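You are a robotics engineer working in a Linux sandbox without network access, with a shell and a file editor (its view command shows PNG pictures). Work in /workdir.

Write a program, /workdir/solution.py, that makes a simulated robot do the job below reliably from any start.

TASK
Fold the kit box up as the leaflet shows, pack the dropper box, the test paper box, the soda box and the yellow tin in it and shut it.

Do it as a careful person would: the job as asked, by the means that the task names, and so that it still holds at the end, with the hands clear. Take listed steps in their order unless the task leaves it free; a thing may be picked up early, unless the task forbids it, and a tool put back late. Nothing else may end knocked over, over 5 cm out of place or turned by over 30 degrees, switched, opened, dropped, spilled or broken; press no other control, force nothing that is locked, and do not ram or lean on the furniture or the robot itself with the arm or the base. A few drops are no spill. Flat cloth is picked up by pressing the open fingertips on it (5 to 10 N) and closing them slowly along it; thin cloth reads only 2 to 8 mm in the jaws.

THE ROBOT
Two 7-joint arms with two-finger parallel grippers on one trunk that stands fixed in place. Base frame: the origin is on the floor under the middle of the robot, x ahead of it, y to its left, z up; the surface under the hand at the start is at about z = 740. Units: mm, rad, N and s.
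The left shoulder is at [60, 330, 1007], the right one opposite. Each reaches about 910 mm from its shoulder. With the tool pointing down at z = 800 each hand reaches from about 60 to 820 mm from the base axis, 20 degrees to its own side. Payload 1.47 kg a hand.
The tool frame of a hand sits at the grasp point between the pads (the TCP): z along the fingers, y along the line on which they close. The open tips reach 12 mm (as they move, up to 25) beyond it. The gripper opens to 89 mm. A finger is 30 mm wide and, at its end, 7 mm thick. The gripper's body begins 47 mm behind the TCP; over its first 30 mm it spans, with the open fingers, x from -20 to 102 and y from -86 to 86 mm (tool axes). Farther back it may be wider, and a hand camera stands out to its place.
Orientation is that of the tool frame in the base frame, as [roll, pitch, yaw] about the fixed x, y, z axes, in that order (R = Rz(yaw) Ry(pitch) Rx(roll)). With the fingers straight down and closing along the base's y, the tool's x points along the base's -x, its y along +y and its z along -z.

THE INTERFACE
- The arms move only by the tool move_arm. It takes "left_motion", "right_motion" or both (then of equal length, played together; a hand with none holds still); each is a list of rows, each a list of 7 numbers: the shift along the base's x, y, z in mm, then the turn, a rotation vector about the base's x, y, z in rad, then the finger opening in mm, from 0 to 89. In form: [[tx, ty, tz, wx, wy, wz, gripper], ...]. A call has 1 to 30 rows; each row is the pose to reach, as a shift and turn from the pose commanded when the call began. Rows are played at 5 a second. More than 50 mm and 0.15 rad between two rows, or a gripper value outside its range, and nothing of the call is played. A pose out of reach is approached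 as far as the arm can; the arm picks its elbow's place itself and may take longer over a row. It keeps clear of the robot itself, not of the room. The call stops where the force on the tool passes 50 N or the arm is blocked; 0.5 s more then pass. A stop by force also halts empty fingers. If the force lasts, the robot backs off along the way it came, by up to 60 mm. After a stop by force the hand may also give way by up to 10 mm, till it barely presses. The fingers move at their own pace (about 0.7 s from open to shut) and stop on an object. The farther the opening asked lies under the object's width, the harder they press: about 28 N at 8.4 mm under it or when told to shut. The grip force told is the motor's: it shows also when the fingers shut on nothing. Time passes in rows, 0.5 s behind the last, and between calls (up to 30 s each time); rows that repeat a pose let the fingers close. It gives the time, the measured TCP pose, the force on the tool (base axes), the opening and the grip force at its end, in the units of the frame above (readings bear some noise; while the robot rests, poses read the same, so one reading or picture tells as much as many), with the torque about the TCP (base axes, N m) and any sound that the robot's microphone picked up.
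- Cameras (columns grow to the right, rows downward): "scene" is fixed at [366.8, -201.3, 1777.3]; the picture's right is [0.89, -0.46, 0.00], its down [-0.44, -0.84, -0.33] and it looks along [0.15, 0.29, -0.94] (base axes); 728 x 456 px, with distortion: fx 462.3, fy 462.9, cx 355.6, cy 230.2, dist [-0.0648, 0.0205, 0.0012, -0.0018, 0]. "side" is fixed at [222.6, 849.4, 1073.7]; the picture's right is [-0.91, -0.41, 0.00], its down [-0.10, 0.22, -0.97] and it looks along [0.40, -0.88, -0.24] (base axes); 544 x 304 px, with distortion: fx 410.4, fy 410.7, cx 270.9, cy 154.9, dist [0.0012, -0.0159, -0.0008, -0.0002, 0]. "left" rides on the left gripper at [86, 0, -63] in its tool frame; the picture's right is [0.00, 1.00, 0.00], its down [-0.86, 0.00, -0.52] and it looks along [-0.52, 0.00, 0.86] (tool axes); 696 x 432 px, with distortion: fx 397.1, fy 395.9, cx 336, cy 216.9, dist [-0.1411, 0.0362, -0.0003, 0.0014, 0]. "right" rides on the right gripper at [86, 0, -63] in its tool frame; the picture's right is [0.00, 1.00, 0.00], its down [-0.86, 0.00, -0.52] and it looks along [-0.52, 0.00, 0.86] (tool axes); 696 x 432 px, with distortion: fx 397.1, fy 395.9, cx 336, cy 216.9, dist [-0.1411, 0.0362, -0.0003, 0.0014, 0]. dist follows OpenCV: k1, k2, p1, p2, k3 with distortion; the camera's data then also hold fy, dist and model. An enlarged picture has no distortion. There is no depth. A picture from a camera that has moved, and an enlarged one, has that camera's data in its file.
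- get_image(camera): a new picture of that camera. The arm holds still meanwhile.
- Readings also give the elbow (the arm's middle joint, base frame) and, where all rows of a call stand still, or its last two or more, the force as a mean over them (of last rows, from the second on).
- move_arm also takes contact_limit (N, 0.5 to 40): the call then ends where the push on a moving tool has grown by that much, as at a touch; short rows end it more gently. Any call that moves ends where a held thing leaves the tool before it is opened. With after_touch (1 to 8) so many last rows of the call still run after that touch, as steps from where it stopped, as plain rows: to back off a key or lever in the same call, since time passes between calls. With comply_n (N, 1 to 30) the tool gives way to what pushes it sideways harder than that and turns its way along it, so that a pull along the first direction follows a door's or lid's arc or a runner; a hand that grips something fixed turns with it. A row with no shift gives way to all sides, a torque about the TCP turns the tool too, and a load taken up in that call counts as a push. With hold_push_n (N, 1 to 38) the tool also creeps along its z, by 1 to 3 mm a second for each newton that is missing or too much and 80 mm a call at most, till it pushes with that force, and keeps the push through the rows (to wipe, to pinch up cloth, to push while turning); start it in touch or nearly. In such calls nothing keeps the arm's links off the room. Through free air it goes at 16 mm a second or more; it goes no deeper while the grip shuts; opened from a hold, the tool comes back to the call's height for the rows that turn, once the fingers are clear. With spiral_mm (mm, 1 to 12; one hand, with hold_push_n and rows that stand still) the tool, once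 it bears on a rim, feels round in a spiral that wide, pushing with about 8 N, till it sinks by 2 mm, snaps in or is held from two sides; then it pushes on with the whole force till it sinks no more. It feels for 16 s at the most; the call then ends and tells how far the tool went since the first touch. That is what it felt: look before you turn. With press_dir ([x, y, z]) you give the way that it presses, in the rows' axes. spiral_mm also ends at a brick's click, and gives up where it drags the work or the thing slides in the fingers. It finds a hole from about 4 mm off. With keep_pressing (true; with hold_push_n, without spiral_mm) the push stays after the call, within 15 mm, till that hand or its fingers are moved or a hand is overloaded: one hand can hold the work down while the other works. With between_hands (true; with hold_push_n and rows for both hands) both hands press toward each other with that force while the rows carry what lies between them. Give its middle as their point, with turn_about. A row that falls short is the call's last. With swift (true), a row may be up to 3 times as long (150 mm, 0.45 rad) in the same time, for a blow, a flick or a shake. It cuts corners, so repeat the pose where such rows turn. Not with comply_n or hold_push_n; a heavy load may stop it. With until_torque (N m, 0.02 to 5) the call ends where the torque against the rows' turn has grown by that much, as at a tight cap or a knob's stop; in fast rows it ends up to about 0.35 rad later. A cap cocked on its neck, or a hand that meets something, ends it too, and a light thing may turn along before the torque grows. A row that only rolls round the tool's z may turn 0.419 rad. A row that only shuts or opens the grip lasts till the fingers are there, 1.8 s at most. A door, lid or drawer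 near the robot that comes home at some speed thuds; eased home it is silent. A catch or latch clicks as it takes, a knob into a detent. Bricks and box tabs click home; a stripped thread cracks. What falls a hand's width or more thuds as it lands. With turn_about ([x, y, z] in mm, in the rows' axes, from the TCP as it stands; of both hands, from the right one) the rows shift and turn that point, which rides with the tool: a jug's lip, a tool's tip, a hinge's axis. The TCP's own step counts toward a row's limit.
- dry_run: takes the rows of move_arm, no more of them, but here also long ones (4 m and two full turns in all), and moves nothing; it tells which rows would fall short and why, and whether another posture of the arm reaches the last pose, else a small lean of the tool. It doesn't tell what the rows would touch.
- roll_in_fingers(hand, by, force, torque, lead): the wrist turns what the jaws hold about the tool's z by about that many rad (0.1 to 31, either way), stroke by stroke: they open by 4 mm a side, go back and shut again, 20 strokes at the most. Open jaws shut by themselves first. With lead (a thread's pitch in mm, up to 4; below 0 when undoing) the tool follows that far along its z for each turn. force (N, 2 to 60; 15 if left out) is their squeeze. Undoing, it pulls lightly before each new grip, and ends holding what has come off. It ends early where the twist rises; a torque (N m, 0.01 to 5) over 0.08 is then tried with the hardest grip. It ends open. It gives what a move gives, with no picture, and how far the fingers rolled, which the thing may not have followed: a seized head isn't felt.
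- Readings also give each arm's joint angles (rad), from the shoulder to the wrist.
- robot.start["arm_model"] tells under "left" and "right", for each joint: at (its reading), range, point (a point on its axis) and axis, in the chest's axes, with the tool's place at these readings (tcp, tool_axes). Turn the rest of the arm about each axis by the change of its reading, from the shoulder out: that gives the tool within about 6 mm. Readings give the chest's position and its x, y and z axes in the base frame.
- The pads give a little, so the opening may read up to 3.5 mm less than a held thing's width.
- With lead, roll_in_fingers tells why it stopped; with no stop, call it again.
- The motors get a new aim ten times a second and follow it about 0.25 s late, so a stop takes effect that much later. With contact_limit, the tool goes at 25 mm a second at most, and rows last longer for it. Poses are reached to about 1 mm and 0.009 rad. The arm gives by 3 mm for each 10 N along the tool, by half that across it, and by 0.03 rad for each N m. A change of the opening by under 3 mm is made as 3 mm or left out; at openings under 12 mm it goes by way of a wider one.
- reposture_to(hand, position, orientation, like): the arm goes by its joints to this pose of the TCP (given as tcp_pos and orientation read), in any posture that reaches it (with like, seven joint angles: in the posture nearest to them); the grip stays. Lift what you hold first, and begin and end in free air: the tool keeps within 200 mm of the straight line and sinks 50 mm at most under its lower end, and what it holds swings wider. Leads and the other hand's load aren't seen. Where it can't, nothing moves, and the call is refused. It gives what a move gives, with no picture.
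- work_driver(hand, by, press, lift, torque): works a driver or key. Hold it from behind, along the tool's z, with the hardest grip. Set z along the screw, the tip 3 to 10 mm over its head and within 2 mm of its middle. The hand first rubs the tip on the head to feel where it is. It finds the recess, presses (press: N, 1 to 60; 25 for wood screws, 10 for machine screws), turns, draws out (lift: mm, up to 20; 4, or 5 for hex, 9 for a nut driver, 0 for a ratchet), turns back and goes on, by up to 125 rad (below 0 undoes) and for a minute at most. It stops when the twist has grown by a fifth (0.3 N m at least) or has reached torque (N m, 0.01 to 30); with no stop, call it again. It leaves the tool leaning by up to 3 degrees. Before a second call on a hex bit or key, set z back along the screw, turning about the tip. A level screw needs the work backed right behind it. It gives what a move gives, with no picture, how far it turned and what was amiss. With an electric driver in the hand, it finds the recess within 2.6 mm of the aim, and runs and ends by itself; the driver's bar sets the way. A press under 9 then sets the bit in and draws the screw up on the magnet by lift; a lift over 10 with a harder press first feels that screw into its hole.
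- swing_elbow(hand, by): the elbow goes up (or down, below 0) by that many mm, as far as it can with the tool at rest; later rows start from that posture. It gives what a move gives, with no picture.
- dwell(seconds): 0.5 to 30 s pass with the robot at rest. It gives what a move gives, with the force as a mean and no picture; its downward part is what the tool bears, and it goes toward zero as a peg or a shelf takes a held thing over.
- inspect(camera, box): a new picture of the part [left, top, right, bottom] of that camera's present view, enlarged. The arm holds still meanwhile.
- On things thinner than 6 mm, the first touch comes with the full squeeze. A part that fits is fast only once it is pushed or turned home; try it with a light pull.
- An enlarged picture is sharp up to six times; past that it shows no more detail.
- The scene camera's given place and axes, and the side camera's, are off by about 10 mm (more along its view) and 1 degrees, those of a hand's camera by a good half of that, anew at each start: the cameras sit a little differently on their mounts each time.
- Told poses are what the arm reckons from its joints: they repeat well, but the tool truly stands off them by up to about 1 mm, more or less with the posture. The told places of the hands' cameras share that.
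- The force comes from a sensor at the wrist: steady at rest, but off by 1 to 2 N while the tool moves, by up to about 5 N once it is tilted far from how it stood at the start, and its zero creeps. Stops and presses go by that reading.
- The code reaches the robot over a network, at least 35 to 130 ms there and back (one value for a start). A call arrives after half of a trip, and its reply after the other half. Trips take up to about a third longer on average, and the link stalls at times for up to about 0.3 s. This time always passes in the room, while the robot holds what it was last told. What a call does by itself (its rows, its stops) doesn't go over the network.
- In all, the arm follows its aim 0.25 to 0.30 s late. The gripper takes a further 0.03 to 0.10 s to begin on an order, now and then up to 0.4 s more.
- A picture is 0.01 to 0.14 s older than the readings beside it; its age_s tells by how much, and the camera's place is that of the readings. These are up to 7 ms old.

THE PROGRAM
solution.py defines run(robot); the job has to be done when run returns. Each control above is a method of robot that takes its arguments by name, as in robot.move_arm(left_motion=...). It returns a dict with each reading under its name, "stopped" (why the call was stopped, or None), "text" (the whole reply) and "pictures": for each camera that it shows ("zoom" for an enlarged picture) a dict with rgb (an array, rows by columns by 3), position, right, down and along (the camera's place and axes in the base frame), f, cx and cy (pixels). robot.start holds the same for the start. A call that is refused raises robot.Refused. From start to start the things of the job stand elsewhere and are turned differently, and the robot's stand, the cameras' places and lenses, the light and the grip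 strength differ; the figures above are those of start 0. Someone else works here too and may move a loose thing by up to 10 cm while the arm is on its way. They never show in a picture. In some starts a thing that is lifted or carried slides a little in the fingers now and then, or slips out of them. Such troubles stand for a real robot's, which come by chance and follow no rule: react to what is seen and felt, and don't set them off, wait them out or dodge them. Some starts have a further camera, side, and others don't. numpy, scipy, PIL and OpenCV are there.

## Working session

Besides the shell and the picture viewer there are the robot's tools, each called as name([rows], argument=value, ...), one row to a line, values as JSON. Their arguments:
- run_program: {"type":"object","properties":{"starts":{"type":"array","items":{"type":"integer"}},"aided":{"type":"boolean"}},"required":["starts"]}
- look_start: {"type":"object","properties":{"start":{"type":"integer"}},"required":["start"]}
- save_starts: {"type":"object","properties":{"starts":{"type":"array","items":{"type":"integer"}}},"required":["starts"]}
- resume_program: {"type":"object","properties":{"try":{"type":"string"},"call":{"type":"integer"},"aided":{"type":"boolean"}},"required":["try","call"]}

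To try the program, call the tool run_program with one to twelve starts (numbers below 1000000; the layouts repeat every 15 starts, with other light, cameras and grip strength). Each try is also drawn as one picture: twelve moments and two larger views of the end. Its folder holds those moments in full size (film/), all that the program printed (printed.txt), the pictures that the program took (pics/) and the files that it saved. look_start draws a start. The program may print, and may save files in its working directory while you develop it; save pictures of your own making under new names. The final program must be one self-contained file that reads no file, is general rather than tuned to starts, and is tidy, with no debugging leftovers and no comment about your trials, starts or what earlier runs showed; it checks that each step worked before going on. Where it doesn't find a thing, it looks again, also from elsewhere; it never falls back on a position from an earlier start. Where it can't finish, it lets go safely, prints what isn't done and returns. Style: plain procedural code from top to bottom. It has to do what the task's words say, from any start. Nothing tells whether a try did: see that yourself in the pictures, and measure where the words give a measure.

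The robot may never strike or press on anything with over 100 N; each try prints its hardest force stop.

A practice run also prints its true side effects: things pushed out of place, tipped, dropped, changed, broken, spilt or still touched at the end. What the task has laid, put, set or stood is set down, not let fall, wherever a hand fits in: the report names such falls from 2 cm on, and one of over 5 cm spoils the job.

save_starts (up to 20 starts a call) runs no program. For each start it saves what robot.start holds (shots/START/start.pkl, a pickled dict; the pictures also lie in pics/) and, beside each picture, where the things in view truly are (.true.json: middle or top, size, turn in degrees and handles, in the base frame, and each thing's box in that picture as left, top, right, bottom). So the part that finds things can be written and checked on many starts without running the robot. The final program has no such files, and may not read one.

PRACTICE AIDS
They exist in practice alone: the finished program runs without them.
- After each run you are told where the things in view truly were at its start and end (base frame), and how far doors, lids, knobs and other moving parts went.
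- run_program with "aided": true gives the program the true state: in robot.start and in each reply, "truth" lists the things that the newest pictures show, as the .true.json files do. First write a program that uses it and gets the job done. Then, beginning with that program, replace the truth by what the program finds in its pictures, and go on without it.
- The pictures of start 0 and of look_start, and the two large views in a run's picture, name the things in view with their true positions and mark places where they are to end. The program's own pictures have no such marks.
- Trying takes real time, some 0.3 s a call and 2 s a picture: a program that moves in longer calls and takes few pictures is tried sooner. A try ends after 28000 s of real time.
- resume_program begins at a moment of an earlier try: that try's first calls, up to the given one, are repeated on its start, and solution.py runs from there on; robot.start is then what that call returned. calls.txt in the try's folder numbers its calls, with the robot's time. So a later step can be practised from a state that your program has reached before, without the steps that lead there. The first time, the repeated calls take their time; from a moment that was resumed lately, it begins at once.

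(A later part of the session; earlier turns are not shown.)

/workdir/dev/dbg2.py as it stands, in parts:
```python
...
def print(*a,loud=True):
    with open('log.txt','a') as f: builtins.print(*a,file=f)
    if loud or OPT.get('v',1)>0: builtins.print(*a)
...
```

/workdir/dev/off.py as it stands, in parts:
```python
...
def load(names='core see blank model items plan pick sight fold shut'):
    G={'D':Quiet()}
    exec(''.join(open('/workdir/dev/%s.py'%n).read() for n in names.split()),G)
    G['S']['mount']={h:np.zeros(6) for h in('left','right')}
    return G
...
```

```bash
cd /workdir/dev; cat fold.py shut.py
```

```text
# Folding

# Where a hand holds the box down: the hand, v, the height there, heading, lean, push.
HOLDS = {'floor rear': ('L', 35, 3, 90, 0.5, 27), 'floor front': ('F', -35, 3, -90, -0.5, 27),
         'lid': ('F', 175, 3, -90, -0.5, 27), 'front wall': ('F', -77, 49, 0, -0.7, 22)}
GAP = 52


def feel_down(hand, depth, limit=2.5):
    return move({hand: [shifted(hand, A(0, 0, -depth))]}, step=1.5, contact_limit=limit)


def press(paths, push, **options):
    move(paths, hold_push_n=push, keep_pressing=True, press_dir=DOWN, **options)


def release():
    """Ends the hold without drawing the card along."""
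    if S['holding']:
        hand = S[HOLDS[S['holding']][0]]
        S['holding'] = None
        move({hand: [shifted(hand, A(*-S['braced'], z)) for z in (15, 40)]}, step=8, rest=2)
        rebase(hand)
        rise(hand, HIGH)


def hold(spot):
    if S['holding'] == spot:
        return
    release()
    role, v, z, heading, lean, push = HOLDS[spot]
    hand = S[role]
    check([from_end('L', 270) if role == 'F' else from_end('F', -150)])
    move({hand: [at(0, v, height, heading, (0, lean)) for height in (130, z + 15)]}, rest=1)
    if not feel_down(hand, 16) or abs(tip(hand)[2] - z - 6) > 5:
        raise Trouble('the %s is not where it should be' % spot)
    S['holding'], S['braced'] = spot, np.zeros(2)
    press({hand: [S['aim'][hand]]}, push, rest=4)
    D.log('hold ' + spot, hand)


def brace(d, amount=4):
    """Shifts the holding hand until it pulls the card along d with so many newtons."""
    role, *_, push = HOLDS[S['holding']]
    shift = way(*np.clip((force(S[role])[:2] + amount * d) / 1.3, -14, 14))
    S['braced'] += shift[:2]
    press({S[role]: [shifted(S[role], shift)]}, push, step=2.5, rest=3)


def drag(goal):
    """Slides the flat blank under the fingertips of both hands. It lags behind them, so they go farther."""
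    pose, spots, paths = S['pose'], {}, {}
    for role, heading, choices in (('F', -60, (-165, -110, -50)), ('L', 60, (315, 270, 220, 170))):
        choices = [A(u, v, 0) for v in choices for u in (0, 40)]
        spot = next((p for p in choices if read(S['from rim'], in_base(p, pose)) > 30), choices[-1])
        spots[S[role]] = spot
        paths[S[role]] = [at(*spot[:2], z, heading, (0, heading / 300)) for z in (150, 16)]
    move(paths, rest=1)
    for hand in spots:
        if not feel_down(hand, 18):
            raise Trouble('the blank is not felt')
    press({hand: [S['aim'][hand]] for hand in spots}, 7, rest=3)
    for hand, spot in spots.items():
        shift = 1.2 * (in_base(spot, goal) - in_base(spot, pose))
        paths[hand] = [shifted(hand, shift + 4 * unit(shift) - (2, 0, 0))]
        paths[hand][0][3] += goal[2] - pose[2]
    press(paths, 7, step=8, rest=2)
    move({hand: [shifted(hand, A(0, 0, 60))] for hand in spots}, step=15, rest=2)
    for hand in spots:
        rebase(hand)


def arrange(goal):
    """Sets aside what lies in the blank's way and slides the blank to its goal."""
    take_stock()
    goal = A(*goal[:2], S['pose'][2] + signed(goal[2] - S['pose'][2]))
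    D.say('arrange', S['pose'], goal)
    if make_room(goal):
        if (abs(goal - S['pose']) < (6, 8, 2)).all():
            return True
        drag(goal)


def finger(hinge, d, s, z, heading):
    """The open hand, tilted outward, with the pad's edge of its outer finger s out from a hinge."""
    c, n = cs(11 if d[0] < 0 else 6)
    return at(*(hinge + d * (s - GAP / 2 * c)), z + GAP / 2 * n, heading, d * n / c, GAP)


def finger_place(hand, hinge, d):
    return A((tip(hand)[:2] - hinge) @ d, tip(hand)[2]) + GAP / 2 * cs(-11 if d[0] < 0 else -6)


def lift_edge(hand, hinge, d, length, heading, push):
    """Pushes the pad against a flat panel's edge and takes it up. Gives the hinge as felt, and the finger's lowest level."""
    pose = lambda s, z: finger(hinge, d, s, z, heading)
    move({hand: [pose(length + 6, HIGH), pose(length + 6, 7)]}, rest=2)
    feel_down(hand, 10, 2)
    low = finger_place(hand, hinge, d)[1]
    if low > 2.6:
        raise Trouble('the finger lands on something beside the card')
    sink = 0.7 + 2.2 * max(d[0], 0)
    move({hand: [pose(length + 6, low - 0.7), pose(length + 1, low - 0.7), pose(length - 6, low - sink)]}, step=3, rest=1)
    for a in (0, 15, 30, 48):
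        c, s = cs(a)
        inward = -way(*d * cs(max(a - 8, 0))[0], cs(max(a - 8, 0))[1])
        move({hand: [pose(length * c - 6, low + length * s - sink + 0.7 * (a > 0))]}, step=3, rest=1 if a else 3,
             hold_push_n=push, keep_pressing=True, press_dir=inward.tolist())
        if a == 0:
            felt = finger_place(hand, hinge, d)[0] - length
        D.lift(a, low, finger_place(hand, hinge, d), force(hand))
    move({hand: [shifted(hand, way(*-d * 0.33, 0.12) * length)]}, step=3, rest=2)
    D.log('further', hand)
    move({hand: [shifted(hand, way(*d * 55))]}, step=12, rest=1)
    rebase(hand)
    D.show('lifted')
    return hinge + d * np.clip(felt, -3, 3), low


def fold_over(hand, hinge, d, length, heading, start, end, push):
    """Gets a finger behind a panel, raising it first if it lies flat, and folds it to an angle. Gives the hinge."""
    def behind(a, out=0, up=0):
        c, s = cs(a)
        if a < 90:
            return finger(hinge, d, length * c + 1.5 * s - np.interp(a, (40, 80), (4, 0)) + out, max(length * s - 12, low + 0.5) + up, heading)
        return finger(hinge, d, (length - 10) * c + 1.5 * s, 1.5 + (length - 10) * s - 1.5 * c, heading)
    low, first = 2.5, max(start - 25, 14)
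    if start < 12:
        hinge, low = lift_edge(hand, hinge, d, length, heading, push)
    move({hand: [behind(first, 14, 27 if start < 12 else 80), behind(first, 14, 6), behind(first, 14)]}, step=15, rest=1)
    move({hand: [behind(a) for a in np.linspace(first, end, 14)]}, step=6, rest=1)
    rebase(hand)
    move({hand: [behind(end)]}, step=3, rest=2)
    D.log('over', hand)
    return hinge


def fold_panel(name, end, seconds, enough):
    """Folds a side, a wing or the flap so far past upright that it springs back to about upright."""
    _, hinge, d, outline = PANELS[name]
    length = ((outline - hinge[:2]) @ d[:2]).max()
    role, spot, v = ('F', 'floor rear', -35) if name[0] == 'side' else ('L', 'lid', 245)
    hand, hinge, d = S[role], A(hinge[0], v) if d[0] else hinge[:2], d[:2]
    heading = np.sign(v) * 90 * abs(d[0])
    hold(spot)
    check([from_end(role, -150 if role == 'F' else 290)], name)
    if S['angle'][name] >= enough:
        return True
    brace(d)
    hinge = fold_over(hand, hinge, d, length, heading, S['angle'][name], end, 8 if d[0] < 0 else 11)
    wait(seconds)
    path = (-4, length - 10), (10, length - 10), (28, length + 12), (28, HIGH)
    move({hand: [finger(hinge, d, s, z, heading) for s, z in path]}, step=14, rest=1)
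    rebase(hand)
    S['angle'][name] = 80


def fold_ear(name):
    role, spot, end = ('F', 'floor rear', -1) if name[0] == 'front ear' else ('L', 'floor front', 1)
    hand = S[role]

    def pose(a, z=10, out=0):
        c, s = cs(a)
        u, v = 81.5 - 32 * s + 1.5 * c + np.clip(30 * c, -7, 7) + out, 98 + 32 * c + 1.5 * s
        return at(name[1] * u, end * v, z, 90 * end, (0, 0.2 * end))
    hold(spot)
    check([from_end(role, 150 * end)], name)
    if S['angle'][name] >= 70:
        return True
    move({hand: [pose(0, HIGH, 36), pose(0, 22, 36), pose(0, 10, 28)]})
    move({hand: [pose(a) for a in np.linspace(0, 152, 12)]}, step=8, rest=2)
    wait(6)
    move({hand: [pose(a) for a in np.linspace(152, 60, 5)] + [pose(60, HIGH)]}, step=20)
    S['angle'][name] = 85


def raise_front():
    """Stands the inner wall up, pinches it and draws the front wall up by it."""
    hand, hinge, d = S['F'], A(0, -138.3), A(0, -1)
    hold('floor rear')
    check([from_end('F', -170), from_above(-95, 270)], 'front wall', 'wall top')
    if S['angle']['front wall'] >= 25:
        return True
    brace(d, 2)
    hinge = fold_over(hand, hinge, d, 48.2, 0, 2 * S['angle']['wall top'], 90, 8)
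    pose = lambda v, z, opening: at(0, hinge[1] + v, z, 0, opening=opening)
    move({hand: [pose(20, 30, 44), pose(10, 22, 24), pose(0, 20, 6), pose(0, 20, 0)]}, step=4, rest=2)
    D.log('pinch', hand)
    if 1.5 < width(hand) < 6:
        arc = [pose(51.7 * (1 - c), 20 + 47 * s, 0) for c, s in cs(np.linspace(0, 88, 9)).T]
        move({hand: arc + arc[-1:] * 4 + arc[:4:-1]}, step=6, rest=1)
        S['angle'].update({'front wall': 41, 'wall top': 18})
    move({hand: [shifted(hand, 0, 70)]}, rest=2)
    move({hand: [shifted(hand, A(0, 0, 60))]}, rest=2)
    rebase(hand)


def lock_front():
    """Rolls the inner wall over the ears, pinches it to the front wall and presses its tabs into the slots."""
    hand = S['F']

    def inner(v, z, opening=52, tilt=10):
        c, s = cs(tilt)
        return at(0, v - opening / 2 * c, z - opening / 2 * s, 0, (0, -s / c), opening)
    check([from_end('F', -170), from_above(-95, 270)], 'front wall', 'wall top')
    if S['angle']['front wall'] >= 80:
        if S['clicks'] < 2:
            hold('front wall')
            wait(2)
            release()
        S['locked'] = S['clicks'] >= 2
        return S['locked']
    hold('floor rear')
    S['clicks'] = 0
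    if S['angle']['wall top'] < 30:
        move({hand: [inner(-170, 130), inner(-165, 64)]})
        move({hand: [inner(*p) for p in ((-125, 68), (-95, 80, 64), (-72, 77, 76), (-61, 64, 76), (-56, 52, 76))]}, step=7, rest=1)
        D.show('rolled')
        move({hand: [inner(-55, 50, opening) for opening in np.linspace(70, 34, 10)]}, rest=2)
    else:
        move({hand: [inner(-110, 150, 60, 42), inner(-105, 72, 60, 42)]})
        move({hand: [inner(*p) for p in ((-75, 80, 60, 42), (-48, 82, 60, 42), (-53, 62, 42, 28), (-55, 50, 34))]}, step=5, turn=4, rest=2)
    D.show('backed')
    move({hand: [inner(-55, 38, 34, 6), inner(-54, 26, 35, 0), inner(-57, 16, 36, -10)]}, step=4, turn=3, rest=1)
    D.log('down', hand); D.show('down')
    for p in ((-64.5, 12, 28.5, -10), (-71, 15.5, 20, -5), (-76, 18, 13, 0), (-82.5, 19, 0, 4)):
        move({hand: [inner(*p)]}, step=2, rest=2)
        D.log('closing', hand); D.show('closing')
    for _ in range(4):
        if width(hand) < 12.5:
            break
        move({hand: [at(0, -82, 15, 0, (0, 0.17), width(hand) + 4)] * 3 + [at(0, -82, 15, 0, (0, 0.17))]}, turn=4, rest=3)
        move({hand: [at(0, -82, 18, 0, (0, -0.1))]}, turn=3, rest=3)
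        D.log('wiggle', hand); D.show('wiggle')
    move({hand: [at(0, -83, 12, 0)]}, step=2, rest=2)
    D.log('seat', hand)
    move({hand: [at(0, -83, 22, 0, opening=60)]}, rest=3)
    S['angle'].update(LOCKED)


def raise_back():
    """Pinches the flap and lifts the lid by it until the back wall stands."""
    hand = S['L']

    def pose(a, opening, out=0):
        c, s = cs(a)
        n, t = cs(np.interp(a, (50, 100), (0, 22)))
        return at(0, 86.5 + 211 * c - (20 + out) * t, 1.5 + 211 * s + (20 + out) * n, 0, (-0.5 * t, -t / n), opening)
    hold('front wall')
    check([from_end('L', 290)], 'back wall')
    start = S['angle']['back wall']
    if start >= 26:
        return True
    move({hand: [pose(start, 60, 70), pose(start, 60), pose(start, 0)]}, step=25, rest=3)
    D.log('flap', hand)
    if 1.5 < width(hand) < 6:
        move({hand: [pose(a, 0) for a in np.linspace(start, 100, 16)]}, step=20, rest=5)
        D.log('up', hand)
        D.show('up')
        wait(6)
        move({hand: [pose(a, 0) for a in np.linspace(100, 40, 10)]}, step=20, rest=1)
        start = 40
        S['angle'].update({'back wall': 40, 'flap': 50})
    move({hand: [pose(start, 80), pose(start, 80), pose(start, 80, 70)]}, step=15, rest=1)


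# Packing and shutting

SLOTS = {'dropper box': (-25, 35), 'yellow tin': (44.5, 35), 'test paper box': (-33, -22), 'soda box': (35, -22)}


def packed(name):
    """Whether an item was last seen on the box's floor, clear of where the wings and the flap go."""
    item = S['items'][name]
    u, v, _ = in_box(lifted(item_rim(name, item), TABLE), S['pose']).T
    return item['score'] >= SURE and item['size'][2] < 42 and abs(u).max() < 73 and -66 < v.min() and v.max() < 82


def look_inside():
    """Looks straight down into the box and notes its pose and what lies in it."""
    stand_by(S['L'])
    picture = from_above(0, 290)
    check([picture])
    for name in ITEMS:
        item = sighting(picture, name, around(S['pose'], 110), 0.8)
        if item['score'] >= SURE:
            S['items'][name] = item
            D.item(name, item, 'top', 0)


def pack(name):
    look_inside()
    if not packed(name):
        close_in(name)
    if packed(name):
        return True
    take(name)
    put(in_base(A(*SLOTS[name], 0), S['pose'])[:2], S['pose'][2], 3, 110)


def against(v, z):
    """The shut hand, leaning toward the lid's end, with the front corner of its tip at a place."""
    return at(0, *(A(v, z) + 15 * unit((1, -0.7))), 90, (0, 0.7))


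def behind_lid(a, r=185):
    c, s = cs(a)
    return against(86.5 + r * c + 1.5 * s, 1.5 + r * s - 1.5 * c)


def lid_point(b, along, out):
    c, s = cs(b)
    return A(86.5 - along * s + out * c, 49.8 + along * c + out * s)


def on_lid(b, r, out=0):
    return at(0, *lid_point(b, r, 1.5 + out + 15 * abs(cs(b - 55)[1])), 90, (0, 0.7))


def on_corner(b, x, y, out=0):
    """The open hand with one fingertip on the lid and the other at x, y from the lid's front edge."""
    rear, front = lid_point(b, 120, 1.5 + out), lid_point(b, 162.6 + x, y + out)
    d = rear - front
    return at(0, *(rear + front) / 2, 0, (0, -d[1] / d[0]), np.linalg.norm(d))


def shut():
    """One hand swings the lid over and backs the box; the other tucks the flap in and presses the lid home."""
    front, rear = S['F'], S['L']
    release()
    check([from_above(0, 290), from_end('F', -150)], 'back wall', 'lid')
    if S['angle']['back wall'] + S['angle']['lid'] >= 174:
        return True
    hold('front wall')
    start = max(S['angle']['back wall'] - 14, 22)
    move({rear: [at(0, 330, 250, 90, (0, 0.7)), behind_lid(start, 250)]})
    move({rear: [behind_lid(a) for a in np.linspace(start, 88, 8)]
          + [on_lid(b, r) for b, r in ((0, 122), (12, 106), (24, 90), (36, 76), (46, 70))]}, step=14, rest=1)
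    D.show('46')
    S['holding'] = None
    move({front: [shifted(front, A(0, 0, 24))]}, step=8, rest=2)
    rebase(front)
    move({front: [at(0, v, z, 0, (0, -0.7)) for v, z in ((-150, 70), (-170, 150))]}, step=25)
    move({rear: [on_lid(b, 70) for b in (52, 58, 63, 68)]}, step=6, rest=1)
    D.show('68')
    move({front: [on_corner(68, 26, -16, out) + np.r_[way(0, v), np.zeros(4)] for out, v in ((40, -40), (22, -8), (8, 0))]}, step=25)
    move({front: [on_corner(70, 26, -16)]}, step=4, rest=1)
    move({rear: [on_lid(68, 55, 18), against(104, 80), against(104, 36)]}, step=20)
    move({rear: [against(88.5, 36)]}, step=4, rest=1)
    D.show('backed')
    move({front: [on_corner(70, *p) for p in ((12, -20), (3, -22), (-7, -21))]}, step=2, rest=2)
    D.show('tucked')
    move({front: [on_corner(b, -7, -21) for b in (73, 76, 80)]}, step=4, rest=1)
    move({front: [on_corner(80, 10, -17), on_corner(80, 28, -12)]}, step=3, rest=2)
    D.show('open')
    move({front: [on_corner(b, 28, -12) for b in (84, 88, 92)]}, step=4, rest=2)
    D.log('home', front, rear)
    wait(10)
    move({front: [on_corner(92, 28, -12, 90)]}, step=10, rest=1)
    move({rear: [against(130, 50), against(170, 150)]}, step=10)
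    S['angle'].update({'back wall': 88, 'lid': 91, 'flap': 88})
    wait(10)


def let_go():
    """Ends whatever the hands were doing and lifts them clear."""
    release()
    for hand in SIDE:
        rebase(hand)
        if S['carrying'] and S['carrying']['hand'] == hand:
            grip, S['carrying'] = S['carrying'], None
            S['items'][grip['name']].update(xy=S['aim'][hand][:2].copy(), score=0)
            if width(hand) > grip['width'] - 4:
                move({hand: [shifted(hand, A(0, 0, -tip(hand)[2]))]}, step=4, contact_limit=5)
        move({hand: [shifted(hand, 0, max(S['aim'][hand][6], min(width(hand) + 12, 89)))]}, rest=3)
        rise(hand, 130)


def persist(what, step, *details, rounds=5):
    """Repeats a step, which looks before it acts, until it sees that it is done."""
    if D.skip(what, details): return
    for _ in range(rounds):
        try:
            if step(*details):
                return
        except Trouble as trouble:
            print('%s: %s' % (what, trouble))
            let_go()
            if D.quit(): break
    raise Unfinished(what + ' did not work')


def run(robot):
    begin(robot)
    D.start()
    try:
        survey()
        persist('bringing the blank into reach', arrange, work_place(), rounds=14)
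        for s in (1, -1):
            persist('folding a side', fold_panel, ('side', s), 141, 8, 70)
        for name in ('back ear', 'front ear'):
            for s in (-1, 1):
                persist('folding a ' + name, fold_ear, (name, s))
        persist('raising the front wall', raise_front)
        persist('locking the front wall', lock_front, rounds=7)
        for s in (1, -1):
            persist('folding a wing', fold_panel, ('wing', s), 155, 6, 84)
        persist('folding the flap', fold_panel, 'flap', 163, 6, 60)
        persist('raising the back wall', raise_back)
        release()
        for name in SLOTS:
            persist('packing the ' + name, pack, name)
        persist('shutting the lid', shut, rounds=4)
        print('The kit box is folded, packed and shut.')
    except Unfinished as reason:
        print('Not done: %s.' % reason)
        let_go()
    for hand in SIDE:
        stand_by(hand)
    D.end()
```

```bash
cd /workdir/dev; cat dbg2.py build.py lk.py off.py tf.py ov2.py mont.py
```

```text
# ---------------- development aids ----------------
import time, pickle, zlib, base64, builtins
def print(*a,loud=True):
    with open('log.txt','a') as f: builtins.print(*a,file=f)
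    if loud or OPT.get('v',1)>0: builtins.print(*a)
np.set_printoptions(precision=1, suppress=True, linewidth=200)
SHORT={'right side':'sR','left side':'sL','right front ear':'fR','left front ear':'fL','right back ear':'bR','left back ear':'bL','front wall':'FW','wall top':'WT','inner wall':'IW','back wall':'BW','lid':'LID','lid flap':'FL','right lid wing':'wR','left lid wing':'wL'}
def true_name(n):
    if isinstance(n,str): return 'kit box '+{'flap':'lid flap'}.get(n,n)
    return 'kit box %s %s'%('right' if n[1]*S['mirror']>0 else 'left',{'wing':'lid wing'}.get(n[0],n[0]))
def brief(n): return n[:7] if isinstance(n,str) else n[0][:7]+'-+'[n[1]>0]
class Proxy:
    def __init__(s,r): s.r=r; s.start=r.start; s.Refused=r.Refused
    def __getattr__(s,k):
        def f(**kw):
            r=getattr(s.r,k)(**kw); D.n+=1; D.note(r); return r
        return f
class D:
    n=0; T={}; when={}; data=[]; said=set(); stepno=0; lifts=[]; last={}; errs=[]
    def note(r):
        for t in (r.get('truth') or []): D.T[t['name']]=t; D.when[t['name']]=D.n
        for l in re.findall('heard:.*',r.get('text') or ''): print('   #%d'%D.n,l[:80],loud='click' not in l)
    def start():
        S['robot']=Proxy(S['robot']); D.note(S['robot'].start); D.aided='truth' in S['robot'].start or bool(OPT.get('aided'))
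        if OPT.get('state'):
            st=pickle.loads(zlib.decompress(base64.b64decode(OPT['state']))); D.until=st.pop('stepno'); D.n=st.pop('n'); D.T=st.pop('T'); S.update(st); S.setdefault('braced',np.zeros(2)); S.setdefault('locked',D.until>10)
        else: D.until=0; S['cams']=[c for c in ('scene','side') if c in S['robot'].start['pictures']]
    def skip(what,details):
        D.stepno+=1
        if D.stepno<D.until: return True
        if D.stepno>OPT.get('stop',99): raise Unfinished('stopped for practice')
        st={k:v for k,v in S.items() if k not in('robot','reply')}; st['reply']={k:v for k,v in S['reply'].items() if k!='pictures'}
        pickle.dump(dict(st,stepno=D.stepno,n=D.n,T=D.T),open('state_%d.pkl'%D.stepno,'wb'))
        print('== %d #%d t=%.0f'%(D.stepno,D.n,S['reply']['time']),what,*[d for d in details[:1] if d is not None and str(d) not in what],loud=False)
        D.what=what
    def say(*a):
        print('  ',*[round(float(x),2) if isinstance(x,(float,np.floating)) else np.array(x) if isinstance(x,tuple) else x for x in a],loud=False)
    def trace(paths,options):
        r=S['reply']
        if S['holding']:
            f=np.linalg.norm(force(S[HOLDS[S['holding']][0]]))
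            if f>36 or OPT.get('holder'): D.say('#%d holder'%D.n,force(S[HOLDS[S['holding']][0]]),tip(S[HOLDS[S['holding']][0]]))
        if r['stopped'] and 'changed by as much' not in r['stopped']: 
            print('   #%d stopped:'%D.n,r['stopped'][:90],*['%s%s F%s'%(h[0],tip(h),force(h)) for h in SIDE])
            if 'held thing' not in r['stopped']: D.snap('stop%d'%D.n)
        if not r['stopped'] and 'hold_push_n' not in options:
            for h in paths:
                e=np.linalg.norm(measured(h)[:3]-S['aim'][h][:3])
                D.errs.append((D.n,h,e,np.linalg.norm(force(h)),measured(h)[:3]-S['aim'][h][:3]))
    def snap(name,X=None,size=330):
        X=in_base(A(0,20,50),S['pose']) if X is None else X
        for c in S['cams']:
            P=S['robot'].get_image(camera=c)['pictures'][c]; H,W=P['rgb'].shape[:2]
            d=X-P['position']; z=d@P['along']; u=P['f']*(d@P['right'])/z+P['cx']; v=P['f']*(d@P['down'])/z+P['cy']
            hh=min(size/2*P['f']/z,H/2); ww=hh*W/H; u=np.clip(u,ww,W-ww); v=np.clip(v,hh,H-hh)
            Z=S['robot'].inspect(camera=c,box=[int(b) for b in (u-ww,v-hh,u+ww,v+hh)])['pictures']['zoom']
            cv2.imwrite('%s_%s.png'%(name,c),np.asarray(Z['rgb'])[...,::-1])
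    def quit(): return OPT.get('quit')
    def chart(chart):
        cv2.imwrite('chart.png',np.uint8(np.dstack([chart*100+128,np.clip(S['from other']*3,0,255),np.clip(S['from rim']*3,0,255)])[::-1,::-1]))
    def item(name,item,hand,heading):
        t=D.T.get(name); e=''
        if t and 'xy' in item: e='err %s %.0f'%(item['xy']-t['centre'][:2],signed(2*(item['yaw']-t['yaw']))/2)
        D.say('see',name,hand,round(heading),item['score'],item.get('xy'),e)
    def fresh():
        if not D.aided: return
        for c in S['cams']: S['robot'].get_image(camera=c)
    def angles(age=3): return {n:D.T[true_name(n)]['now'] for n in PANELS if n!='floor' and true_name(n) in D.T and D.when.get(true_name(n),-99)>=D.n-age}
    def truth():
        T={k:t for k,t in D.T.items() if D.when.get(k,-99)>=D.n-3}
        if 'kit box' not in T: return None
        a=lambda n: abs(T.get('kit box '+n,{}).get('now',9))
        loc={'right side':(81.5,0),'left side':(-81.5,0),'front wall':(0,-86.6),'back wall':(0,86.5)}
        if a('back wall')<3:
            loc['lid']=(0,134.8)
            if a('lid')<3: loc.update({'lid flap':(0,297.4),'left lid wing':(-77,216.2),'right lid wing':(77,216.2)})
        if a('front wall')<3: loc['wall top']=(0,-134.8)
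        P=[(0,0)]; Q=[T['kit box']['centre'][:2]]
        for n,p in loc.items():
            if 'kit box '+n in T: P.append(p); Q.append(T['kit box '+n]['pivot'][:2])
        P=np.array(P)@[1,1j]; Q=np.array(Q)@[1,1j]
        z=np.sum((Q-Q.mean())*np.conj(P-P.mean()))+4000*np.exp(1j*np.radians(T['kit box']['yaw'])); z/=abs(z); o=Q.mean()-z*P.mean()
        return A(o.real,o.imag,S['pose'][2]+signed(np.degrees(np.angle(z))-S['pose'][2]))
    def changes():
        a=D.angles(); out=' '.join('%s=%d'%(brief(n),v) for n,v in a.items() if abs(v-D.last.get(n,0))>2); D.last.update({n:v for n,v in a.items() if abs(v-D.last.get(n,0))>2}); return out
    def before(): D.was=S['pose'].copy(),dict(S['angle']); D.t0=time.process_time()
    def seen(pictures,names,score):
        t=time.process_time()-D.t0; D.fresh(); pose=D.truth(); a=D.angles(); strip=lambda p:{k:v for k,v in p.items() if k not in('soft',1,2,4,8)}
        D.data.append(dict(n=D.n,what=D.what,picture=strip(pictures[0]),more=[strip(p) for p in pictures[1:]],role=pictures[0]['hand'][0],names=names,true=pose,angles=a,pose=D.was[0],guess=D.was[1],mount=S['mount'],white=S['white'],mirror=S['mirror'],holding=S['holding'],locked=S['locked']))
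        m=dict(a); m.pop('wall top',0); m.pop('inner wall',0)
        if 'wall top' in a and 'inner wall' in a: m['wall top']=(a['wall top']+a['inner wall'])/2
        D.say('#%d'%D.n,S['pose'],'sc%d %.0fs'%(score,t),*['%s=%.0f'%(brief(n),S['angle'][n]) for n in names],*(['| err',S['pose']-pose,D.changes()] if pose is not None else []))
        if pose is not None and (abs((S['pose']-pose)*(1,1,2.5)).max()>4 or any(abs(S['angle'][n]-m[n])>14 for n in names if n in m)):
            print('   #%d MISREAD'%D.n,S['pose']-pose,*['%s=%.0f/%.0f'%(brief(n),S['angle'][n],m.get(n,-99)) for n in names])
            if OPT.get('cheat'): S['pose']=pose; S['angle'].update(m)
    def show(tag):
        if D.aided: D.fresh(); D.say('#%d'%D.n,tag,D.truth(),D.changes())
    def log(tag,*hs):
        D.say(tag,*['%s%s F%s w%.1f'%(h[0],tip(h),force(h),width(h)) for h in hs])
    def lift(a,table,place,f):
        D.lifts.append('%s'%place)
        if a==48: D.say('lift %.1f'%table,*D.lifts,f); D.lifts=[]
    def end():
        D.show('end'); pickle.dump(D.data,open('looks.pkl','wb')); pickle.dump(D.errs,open('errs.pkl','wb'))
"""build.py [final] [cheat] [v=N] [stop=N] [resume=RUN:STEP]"""
import sys,re,glob,pickle,zlib,base64
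parts='core see blank model items plan pick sight fold shut'.split()
src=''.join(open('/workdir/dev/%s.py'%n).read() for n in parts)
opt={}
for a in sys.argv[1:]:
    k,_,v=a.partition('='); opt[k]=int(v) if v.lstrip('-').isdigit() else v or True
if opt.get('final'):
    src=''.join(l for l in src.splitlines(True) if not re.match(r'\s*(if )?D\.',l))
    assert not re.search(r'\bD\.',src)
else:
    if 'resume' in opt:
        run,step=opt['resume'].split(':'); f=glob.glob('/workdir/runs/%s*/state_%s.pkl'%(run,step))[0]; raw=open(f,'rb').read()
        src=src.replace('    begin(robot)\n','    S.update(robot=robot)\n')
        print(f,'call',pickle.loads(raw)['n']); opt['state']=base64.b64encode(zlib.compress(raw)).decode()
    src+=open('/workdir/dev/dbg2.py').read()+'OPT=%r\n'%opt
compile(src,'solution.py','exec'); open('/workdir/solution.py','w').write(src); print(len(src.splitlines()),'lines')
from off import *
def looks(pat='*'):
    out=[]
    for f in sorted(glob.glob('/workdir/runs/%s/looks.pkl'%pat)):
        for k,d in enumerate(pickle.load(open(f,'rb'))):
            d['run']=f.split('/')[-2]; d['k']=k; out.append(d)
    return out
if __name__=='__main__':
    L=looks()
    import collections
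    print(collections.Counter(d['run'] for d in L))
    for d in L:
        if d['run'] in('032_start5','035_start5'): print(d['run'],d['k'],d['n'],d['what'],d['role'],d['names'],d['holding'],None if d['true'] is None else d['true']-d['pose'],len(d['angles']))
"""offline helpers"""
import sys,pickle,glob,json,time,re,numpy as np,cv2
sys.path.insert(0,'/workdir/dev')
np.set_printoptions(precision=1,suppress=True,linewidth=200)
class Quiet:
    def __getattr__(s,k): return lambda *a,**k: None
def load(names='core see blank model items plan pick sight fold shut'):
    G={'D':Quiet()}
    exec(''.join(open('/workdir/dev/%s.py'%n).read() for n in names.split()),G)
    G['S']['mount']={h:np.zeros(6) for h in('left','right')}
    return G
def state(G,run,step):
    G['S'].update(pickle.load(open(glob.glob('/workdir/runs/%s*/state_%s.pkl'%(run,step))[0],'rb')))
def soft(P):
    P['soft']=cv2.GaussianBlur(np.asarray(P['rgb'],np.float32),(0,0),0.7); return P
def picture(path,hand=None):
    path=glob.glob(path)[0]; P=json.load(open(path[:-4]+'.json')); P={k:(np.array(v) if isinstance(v,list) else v) for k,v in P.items()}
    P['rgb']=cv2.imread(path)[...,::-1].copy(); P['hand']=hand or path[:-4].split('_')[-1]; return soft(P)
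def surveys():
    for f in sorted(glob.glob('/workdir/runs/*/survey.pkl')):
        d=pickle.load(open(f,'rb')); d['name']=f.split('/')[-2]
        for e in d['log']: e['P']['hand']=e['cam']; e['P']['g']=e['g']
        yield d
def save(name,rows):
    im=np.vstack([np.hstack(r) for r in rows]); cv2.imwrite('/workdir/v/%s.png'%name,np.nan_to_num(im).clip(0,255).astype(np.uint8)[...,::-1]); print(im.shape)
import os
os.environ['OMP_NUM_THREADS']=os.environ['OPENBLAS_NUM_THREADS']='1'
from ov import *
from multiprocessing import Pool
cv2.setNumThreads(1)
def brief(n): return n[:7] if isinstance(n,str) else n[0][:7]+'-+'[n[1]>0]
def merge(a):
    a=dict(a)
    if 'wall top' in a and 'inner wall' in a: a['wall top']=(a['wall top']+a['inner wall'])/2
    else: a.pop('wall top',0)
    a.pop('inner wall',0); return a
def one(d):
    if d['true'] is None: return
    P=use(d); S['angle'].update(merge(S['angle'])); S['angle']['inner wall']=0
    names=d['names']; T=merge(d['angles'])
    if 'more' in d:
        for n in S['angle']:
            if n not in names and n in d['lastT']: S['angle'][n]=d['lastT'][n]
        if S['locked']: S['angle'].update(LOCKED)
    if 'lid' in names: return
    if names==('front wall',): names=('front wall','wall top')
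    t=time.time(); sc,pose,ang=G['fit_box']([P]+[soft(p) for p in d.get('more',[])],names); t=time.time()-t
    e=pose-d['true']; bad=abs(e[:2]).max()>2.5 or abs(e[2])>1
    T=merge(d['angles']); ea={n:ang[n]-a for n,a in T.items()}
    s=' '.join('%s=%d%+d'%(brief(n),T[n],v) for n,v in ea.items() if abs(v)>5 and n in names)
    kind=('top' if 'pack' in d['what'] else 'two' if d.get('more') else 'F' if (P['hand']=='right')==(S['mirror']>0) else 'L')+' '+d['what'].split()[-1]+(' up' if T.get('back wall',0)>10 else '')
    return np.r_[frame(pose)[:2,:2]@e[:2],e[2]],sc,t,(bad or s),'%s %2d %-3s %-16s %s sc%4d %s'%(d['run'],d['k'],d['role'],' '.join(map(brief,names)),e,sc,s),kind
if __name__=='__main__':
    L=looks(sys.argv[1]); last={}
    for d in L:
        if d['k']==0: last={}
        last.update(merge(d['angles'])); d['lastT']=dict(last)
    if os.environ.get('SEL'): L=[d for d in L if eval(os.environ['SEL'])]
    R=[r for r in Pool(2).map(one,L,1) if r]
    for r in R:
        if r[3] or len(sys.argv)>2: print(r[4])
    for k in sorted({r[5] for r in R}):
        E=np.array([r[0] for r in R if r[5]==k]); print('%-14s'%k,len(E),'mean',E.mean(0),'sd',E.std(0),'min score',int(min(r[1] for r in R if r[5]==k)))
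    E=np.array([r[0] for r in R]); print(len(R),'median',np.median(abs(E),0).round(2).tolist(),'90%',np.percentile(abs(E),90,0).round(2).tolist(),'score',np.percentile([r[1] for r in R],[0,5,50,100]),'t',np.mean([r[2] for r in R]),max(r[2] for r in R))
from ov import *
def draw(P,pose,ang,k=1.4,col=(0,255,0)):
    im=cv2.resize(np.asarray(P['rgb']),None,fx=k,fy=k,interpolation=cv2.INTER_CUBIC)
    pts,_=G['contour'](in_box(camera(P)[0],pose),ang,PANELS)
    for x,y in (project(P,in_base(pts,pose))+0.5)*k-0.5:
        if 0<=x<im.shape[1] and 0<=y<im.shape[0]: cv2.circle(im,(int(round(x)),int(round(y))),1,col,-1)
    return im
def merge(a):
    a=dict(a)
    if 'wall top' in a and 'inner wall' in a: a['wall top']=(a['wall top']+a['inner wall'])/2
    else: a.pop('wall top',0)
    a.pop('inner wall',0); return a
if __name__=='__main__':
    ims=[]
    for a in sys.argv[1:]:
        run,n=a.split(':'); d=[d for d in looks(run) if abs(d['n']-int(n))<2][0]; P=use(d); ang={**d['guess'],**merge(d['angles'])}
        print(a,d['pose']-d['true'],{n:round(v) for n,v in ang.items()})
        for p in [P]+d.get('more',[]): ims.append(draw(p,d['true'],ang))
    if len(ims)%2: ims.append(ims[-1]*0)
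    save('out',[ims[i:i+2] for i in range(0,len(ims),2)])
import sys,glob,os
from PIL import Image, ImageDraw
# usage: mont.py out cols width files...   (files relative to the last run folder unless they exist)
out,cols,w=sys.argv[1],int(sys.argv[2]),int(sys.argv[3])
d=os.environ.get('RUN') or sorted(glob.glob('/workdir/runs/*'))[-1]
fs=[]
for a in sys.argv[4:]:
    g=sorted(glob.glob(a)) or sorted(glob.glob(d+'/'+a)) or sorted(glob.glob(d+'/'+a+'.png'))
    fs+=[x for x in g if x.endswith('.png')]
ims=[Image.open(f).convert('RGB') for f in fs]
ims=[i.resize((w,int(i.height*w/i.width)),Image.LANCZOS) for i in ims]
h=max(i.height for i in ims); rows=(len(ims)+cols-1)//cols
W=Image.new('RGB',(w*cols,h*rows)); D=ImageDraw.Draw(W)
for k,(i,f) in enumerate(zip(ims,fs)):
    W.paste(i,(w*(k%cols),h*(k//cols))); D.text((w*(k%cols)+3,h*(k//cols)+2),'/'.join(f.split('/')[-2:])[:-4],fill=(255,255,0))
W.save('/workdir/v/'+out+'.png'); print(d,len(fs),W.size)
```

View /workdir/dev/v/out.png

```text
The path /workdir/dev/v/out.png does not exist. Please provide a valid path.
```

View /workdir/v/out.png

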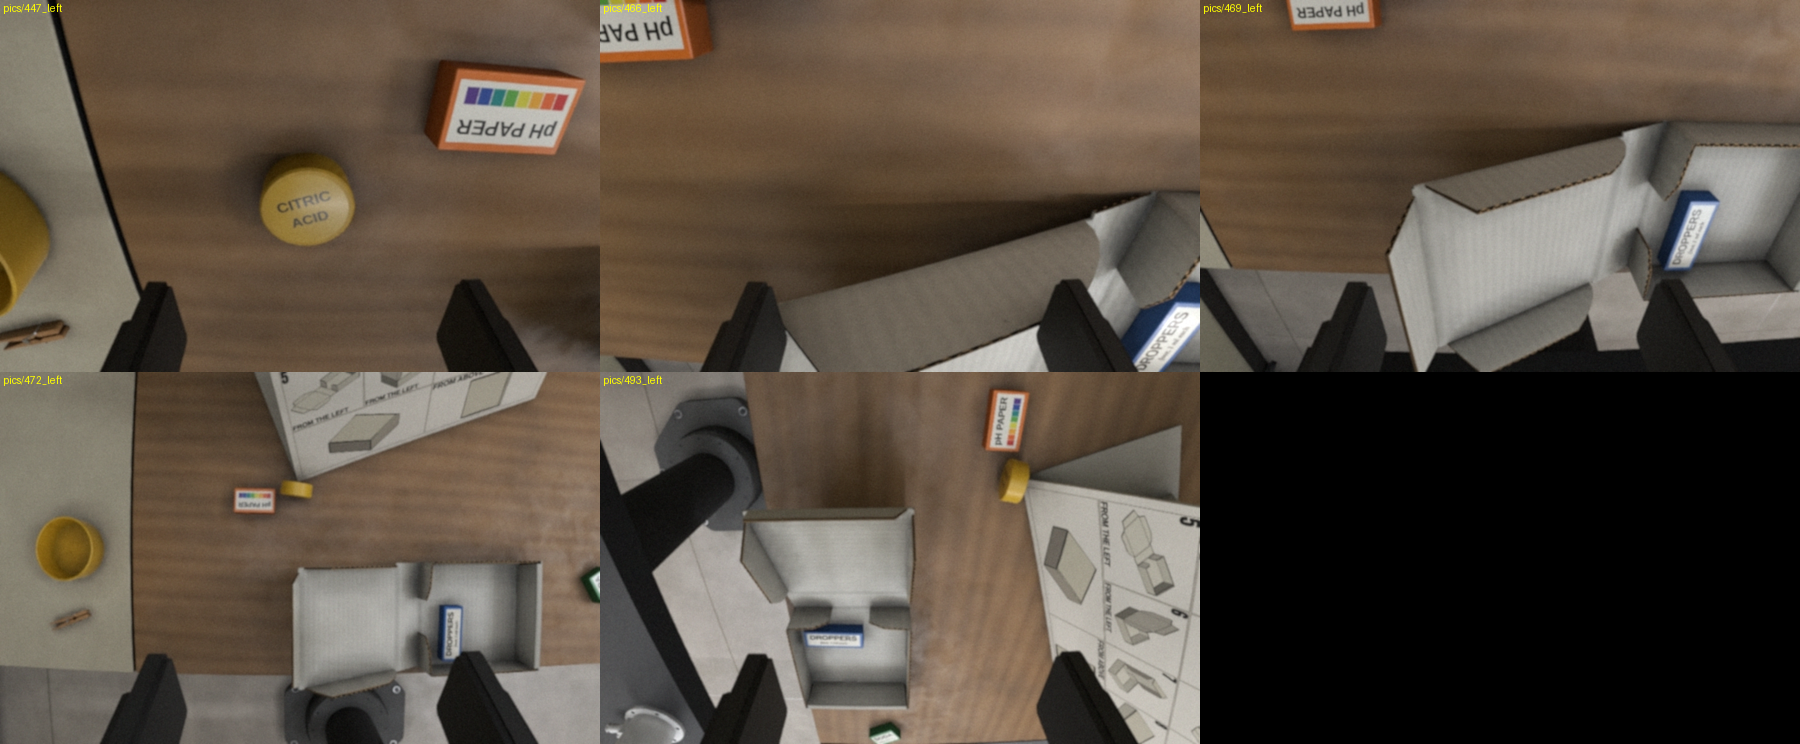

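```bash
cd /workdir; ls runs | tail -12; grep -v SHORT runs/040_start3/log.txt | tail -75 | cut -c1-220; ls runs/040_start3
```

```text
037_start3
038_start2
038_start4
039_start4
040_start1
040_start12
040_start13
040_start2
040_start3
040_start4
040_start7
040_start9
   over l[  0.6 243.7  14.5] F[-0.7 -0.1  3.4] w52.1
   #338 [515.3 -67.2   0.1] sc568 1s flap=97 | err [1.7 0.3 0. ] flap=95
== 14 #338 t=646 raising the back wall
   #344 [514.  -67.9   0.1] sc598 2s | err [1.4 0.5 0. ] 
   hold front wall r[ -0.  -75.5  51.9] F[-5.6 -2.3 20.8] w0.0
   #351 [514.  -67.8   0.1] sc548 2s back wa=0 | err [ 0.6  0.5 -0.2] wall to=89 inner w=89
   flap l[  0.7 297.3  23. ] F[ 1.3 -0.5  0.2] w3.1
   up l[ -0.1  42.3 228. ] F[ 0.7 -0.1  3. ] w3.1
   #356 up [512.  -67.2   1.3] back wa=90 lid=12 flap=8
   #363 [513.  -62.8  -0.3] sc326 3s back wa=40 | err [-1.2  3.6 -0.7] wall to=92 inner w=86 back wa=39 lid=0 flap=51
== 15 #365 t=701 packing the dropper box
   #371 [510.1 -66.5  -0.4] sc623 3s | err [-2.5  2.1 -0.7] 
   see dropper box right 92 0.9 [ 813.  -286.6] err [-0.   0.4] 1
   grip dropper box 31.3 8.18 [-0.2 -0. ]
   #380 heard: thud
   #380 stopped: stopped in row 8 (right hand): the held thing left the tool; the commanded pose is now the l[-72.4 486.  249.3] F[-0.1 -0.2  0.5] r[ 90.4 -65.3 239.7] F[0.7 0.2 0.4]
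packing the dropper box: stopped in row 8 (right hand): the held thing left the tool; the commanded pose is now the measured one
   #386 [510.4 -66.5  -0. ] sc603 2s | err [-2.2  2.1 -0.3] 
   see dropper box right 90 0.82 [ 631.9 -157.7] err [2.9 2.3] -1
   see dropper box right 90 0.93 [ 629.5 -160.7] err [ 0.5 -0.7] 1
   see dropper box right 44 0.92 [ 629.2 -160.4] err [ 0.2 -0.4] 1
   grip dropper box 29.4 6.0 [0. 0.]
   put dropper box True [-25.1  35.4  11.4] 6.0 29.4
   #409 [510.7 -66.5  -0.1] sc629 2s | err [-2.1  2.3 -0.1] 
   see dropper box top 0 0.98 [484.6 -30.3] err [-0.4  0.7] 0
== 16 #409 t=769 packing the yellow tin
   #413 [510.7 -66.5  -0.2] sc633 2s | err [-2.1  2.3 -0.2] 
   see dropper box top 0 0.98 [484.6 -30.3] err [-0.4  0.7] 0
   see yellow tin left 0 0.89 [631.6 340.1] err [1.6 1.1] 72
   grip yellow tin 45.6 5.0 [0. 0.]
   #424 heard: thud
   #424 stopped: stopped in row 7 (left hand): the held thing left the tool; the commanded pose is now the  l[ 78.7 203.2 239.4] F[-0.1  0.5  0.5] r[ -69.6 -354.1  250.1] F[0.5 0.2 0.7]
packing the yellow tin: stopped in row 7 (left hand): the held thing left the tool; the commanded pose is now the measured one
   #432 [510.3 -70.8   1.7] sc620 3s | err [-2.1  2.2  0.1] back wa=34
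   see dropper box top 0 0.98 [483.7 -33.8] err [-0.3  1.2] 0
   see yellow tin left 0 0 None 
   see yellow tin left 0 0 None 
   see yellow tin left 120 0.75 [703.8 186.4] err [ 8.8 -2.6] -27
   see yellow tin left 120 0.72 [701.9 181.9] err [ 6.9 -7.1] -27
   see yellow tin left 120 0.57 [699.8 185.5] err [ 4.8 -3.5] -27
   see yellow tin left 120 0.56 [696.4 182.3] err [ 1.4 -6.7] -27
   see yellow tin left 120 0.71 [701.7 182.1] err [ 6.7 -6.9] -27
packing the yellow tin: the yellow tin can't be made out
   #637 [502.9 -85.1   0.5] sc490 2s | err [-2.3  1.7  0.5] back wa=28 lid=-2
   see dropper box top 0 0.96 [477.3 -46.3] err [-0.7  0.7] 1
   see yellow tin left 120 0.71 [701.8 182.4] err [ 6.8 -6.6] -27
   see yellow tin left 120 0.57 [699.8 185. ] err [ 4.8 -4. ] -27
   see yellow tin left 120 0.75 [703.1 186. ] err [ 8.1 -3. ] -27
   see yellow tin left 120 0.71 [701.6 181.8] err [ 6.6 -7.2] -27
   see yellow tin left 120 0.58 [699.7 185.2] err [ 4.7 -3.8] -27
   see yellow tin left 120 0.56 [696.5 181.9] err [ 1.5 -7.1] -27
   see yellow tin left 120 0.71 [702.4 181.9] err [ 7.4 -7.1] -27
packing the yellow tin: the yellow tin can't be made out
   #842 [502.9 -84.8   0.5] sc664 2s | err [-2.3  2.   0.5] 
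   see dropper box top 0 0.97 [477.5 -46.4] err [-0.5  0.6] -1
   see yellow tin left 120 0.73 [702.7 181.5] err [ 7.7 -7.5] -27
   see yellow tin left 120 0.58 [700.2 185.5] err [ 5.2 -3.5] -27
   see yellow tin left 120 0.74 [703.9 186. ] err [ 8.9 -3. ] -27
   see yellow tin left 120 0.71 [702.5 181.5] err [ 7.5 -7.5] -27
   see yellow tin left 120 0.58 [700.1 185.3] err [ 5.1 -3.7] -27
   see yellow tin left 120 0.56 [696.7 181.8] err [ 1.7 -7.2] -27
   see yellow tin left 120 0.73 [703.  181.7] err [ 8.  -7.3] -27
packing the yellow tin: the yellow tin can't be made out
   #1047 [503.5 -84.8   0.5] sc676 2s | err [-1.7  2.   0.5] 
   see dropper box top 0 0.97 [478.  -46.3] err [-0.   0.7] -1
   see yellow tin left 120 0.76 [704.5 182. ] err [ 9.5 -7. ] -27
   see yellow tin left 120 0.58 [700.4 185.4] err [ 5.4 -3.6] -27
   see yellow tin left 120 0.75 [703.9 185.9] err [ 8.9 -3.1] -27
   see yellow tin left 120 0.71 [702.6 181.3] err [ 7.6 -7.7] -27
   see yellow tin left 120 0.57 [700.3 185.1] err [ 5.3 -3.9] -27
   see yellow tin left 120 0.56 [696.3 181.9] err [ 1.3 -7.1] -27
   see yellow tin left 120 0.72 [702.4 181.7] err [ 7.4 -7.3] -27
packing the yellow tin: the yellow tin can't be made out
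Not done: packing the yellow tin did not work.
   #1252 end [505.  -86.7   0. ] 
calls.txt
chart.png
errs.pkl
film
film.png
log.txt
looks.pkl
pics
printed.txt
solution.py
state_1.pkl
state_10.pkl
state_11.pkl
state_12.pkl
state_13.pkl
state_14.pkl
state_15.pkl
state_16.pkl
state_2.pkl
state_3.pkl
state_4.pkl
state_5.pkl
state_6.pkl
state_7.pkl
state_8.pkl
state_9.pkl
```

```bash
cd /workdir; grep -h -B6 -A3 'stopped:' runs/040_start12/log.txt runs/040_start4/log.txt | grep -v SHORT | cut -c1-230; python3 - <<'E'
import json,glob
for s in range(15):
    f=glob.glob('shots/%d/**/*scene*.true.json'%s,recursive=True)[0]
    T=json.load(open(f)); T=T if isinstance(T,list) else T.get('things',T)
    print(s,[(t['name'][:10],[round(x) for x in t.get('centre',t.get('top',[0]))],[round(x) for x in t.get('size',[])],round(t.get('yaw',0))) for t in T if 'leaflet' in t['name']],[t['name'] for t in T if not any(k in t['name'] for k in('kit box','leaflet','dropper','soda','test paper','yellow tin'))])
E
```

```text
   #221 [565.7 -77.2  -1.2] sc1189 8s front w=0 wall to=2 | err [-0.4 -1.5  0.1] 
   lift 0.6 [46.9  0.7] [45.7 12.7] [41.8 24.7] [32.5 38.4] [-1.5 -7.4  3.4]
   further r[  -0.4 -128.5   50.8] F[-4.2 -7.   9.3] w53.6
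   #233 lifted [566.2 -75.2  -1.3] wall to=22
   over r[   0.2 -112.7   43. ] F[-1.8 -2.1  1.1] w52.4
   pinch r[   0.2 -134.3   19.6] F[-1.2  2.7  1.4] w2.7
   #239 stopped: stopped in row 1 (left hand): the force on the tool passed its limit at 50 N (the readings l[ 2.2 37.1  9.4] F[-0.7 -0.   2.3] r[   1.6 -113.5   64. ] F[-0.3  0.1  0.6]
raising the front wall: stopped in row 1 (left hand): the force on the tool passed its limit at 50 N (the readings are from after the stop); the commanded pose is now the measured one
   #253 [566.7 -75.6  -1.3] sc788 2s | err [ 0.5  0.  -0.2] front w=40 wall to=32
--
   #97 lifted [563.6  90.4 180.3] side-=34
   over l[-27.5 -34.4  31.6] F[-4.3  0.4  3.5] w53.2
   #106 [564.2  90.4 180.2] sc492 3s side-=81 | err [1.  0.2 0.1] side-=80
== 5 #106 t=215 folding a back ear ('back ear', -1)
   #112 [562.1  89.2 180.1] sc778 3s | err [ 0.2 -0.2  0. ] 
   #115 stopped: stopped in row 4 (left hand): the force on the tool passed its limit at 50 N (the readings l[  2.8 -35.4   9.2] F[ 0.2 -0.7  0.6] r[  2.3 268.8 129.7] F[ 0.3 -0.2  0.3]
folding a back ear: stopped in row 4 (left hand): the force on the tool passed its limit at 50 N (the readings are from after the stop); the commanded pose is now the measured one
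   #128 [563.7  88.8 179.9] sc780 3s | err [ 0.4 -0.3 -0.1] 
   hold floor front l[  2.  -34.5   8.7] F[-9.4 -4.  27.6] w0.0
--
== 10 #221 t=441 locking the front wall
   #228 [571.6  92.2 180.2] sc1050 8s front w=41 wall to=18 | err [-0.2  0.4  0.2] 
   #232 rolled [571.8  91.8 180. ] front w=88 wall to=73 inner w=11 side+=84 front e+=107 side-=84 front e-=106
   #235 backed [571.8  91.8 180. ] wall to=84 inner w=9 side+=88 front e+=102 side-=88 front e-=102
   down l[  0.8 -73.7  21.5] F[0.1 0.2 3.7] w35.6
   #238 down [571.8  91.8 180. ] front w=90 wall to=97 inner w=45 front e+=90 side-=90 front e-=91
   #239 stopped: stopped in row 5 (left hand): the held thing left the tool; the commanded pose is now the  l[  1.3 -77.7  18. ] F[ 2.3  0.2 -0.5] r[ 1.  35.4  9.3] F[ 0.4  1.2 27.3]
   closing l[  1.3 -78.1  17.6] F[ 0.9 -0.4  5. ] w28.4
   #242 closing [571.8  91.8 180. ] inner w=58
   closing l[  1.  -78.6  18.1] F[2.7 2.9 2.2] w23.1
0 [] ['clothes peg']
1 [] []
2 [] []
3 [] []
4 [] []
5 [] []
6 [] ['clothes peg', 'peg pot', 'silica gel tin']
7 [] ['crucible shelf']
8 [] []
9 [] []
10 [] ['clothes peg', 'peg pot']
11 [] []
12 [] ['small crucible', 'small crucible', 'silica gel tin', 'desiccator bowl', 'crucible shelf']
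13 [] []
14 [] []
```

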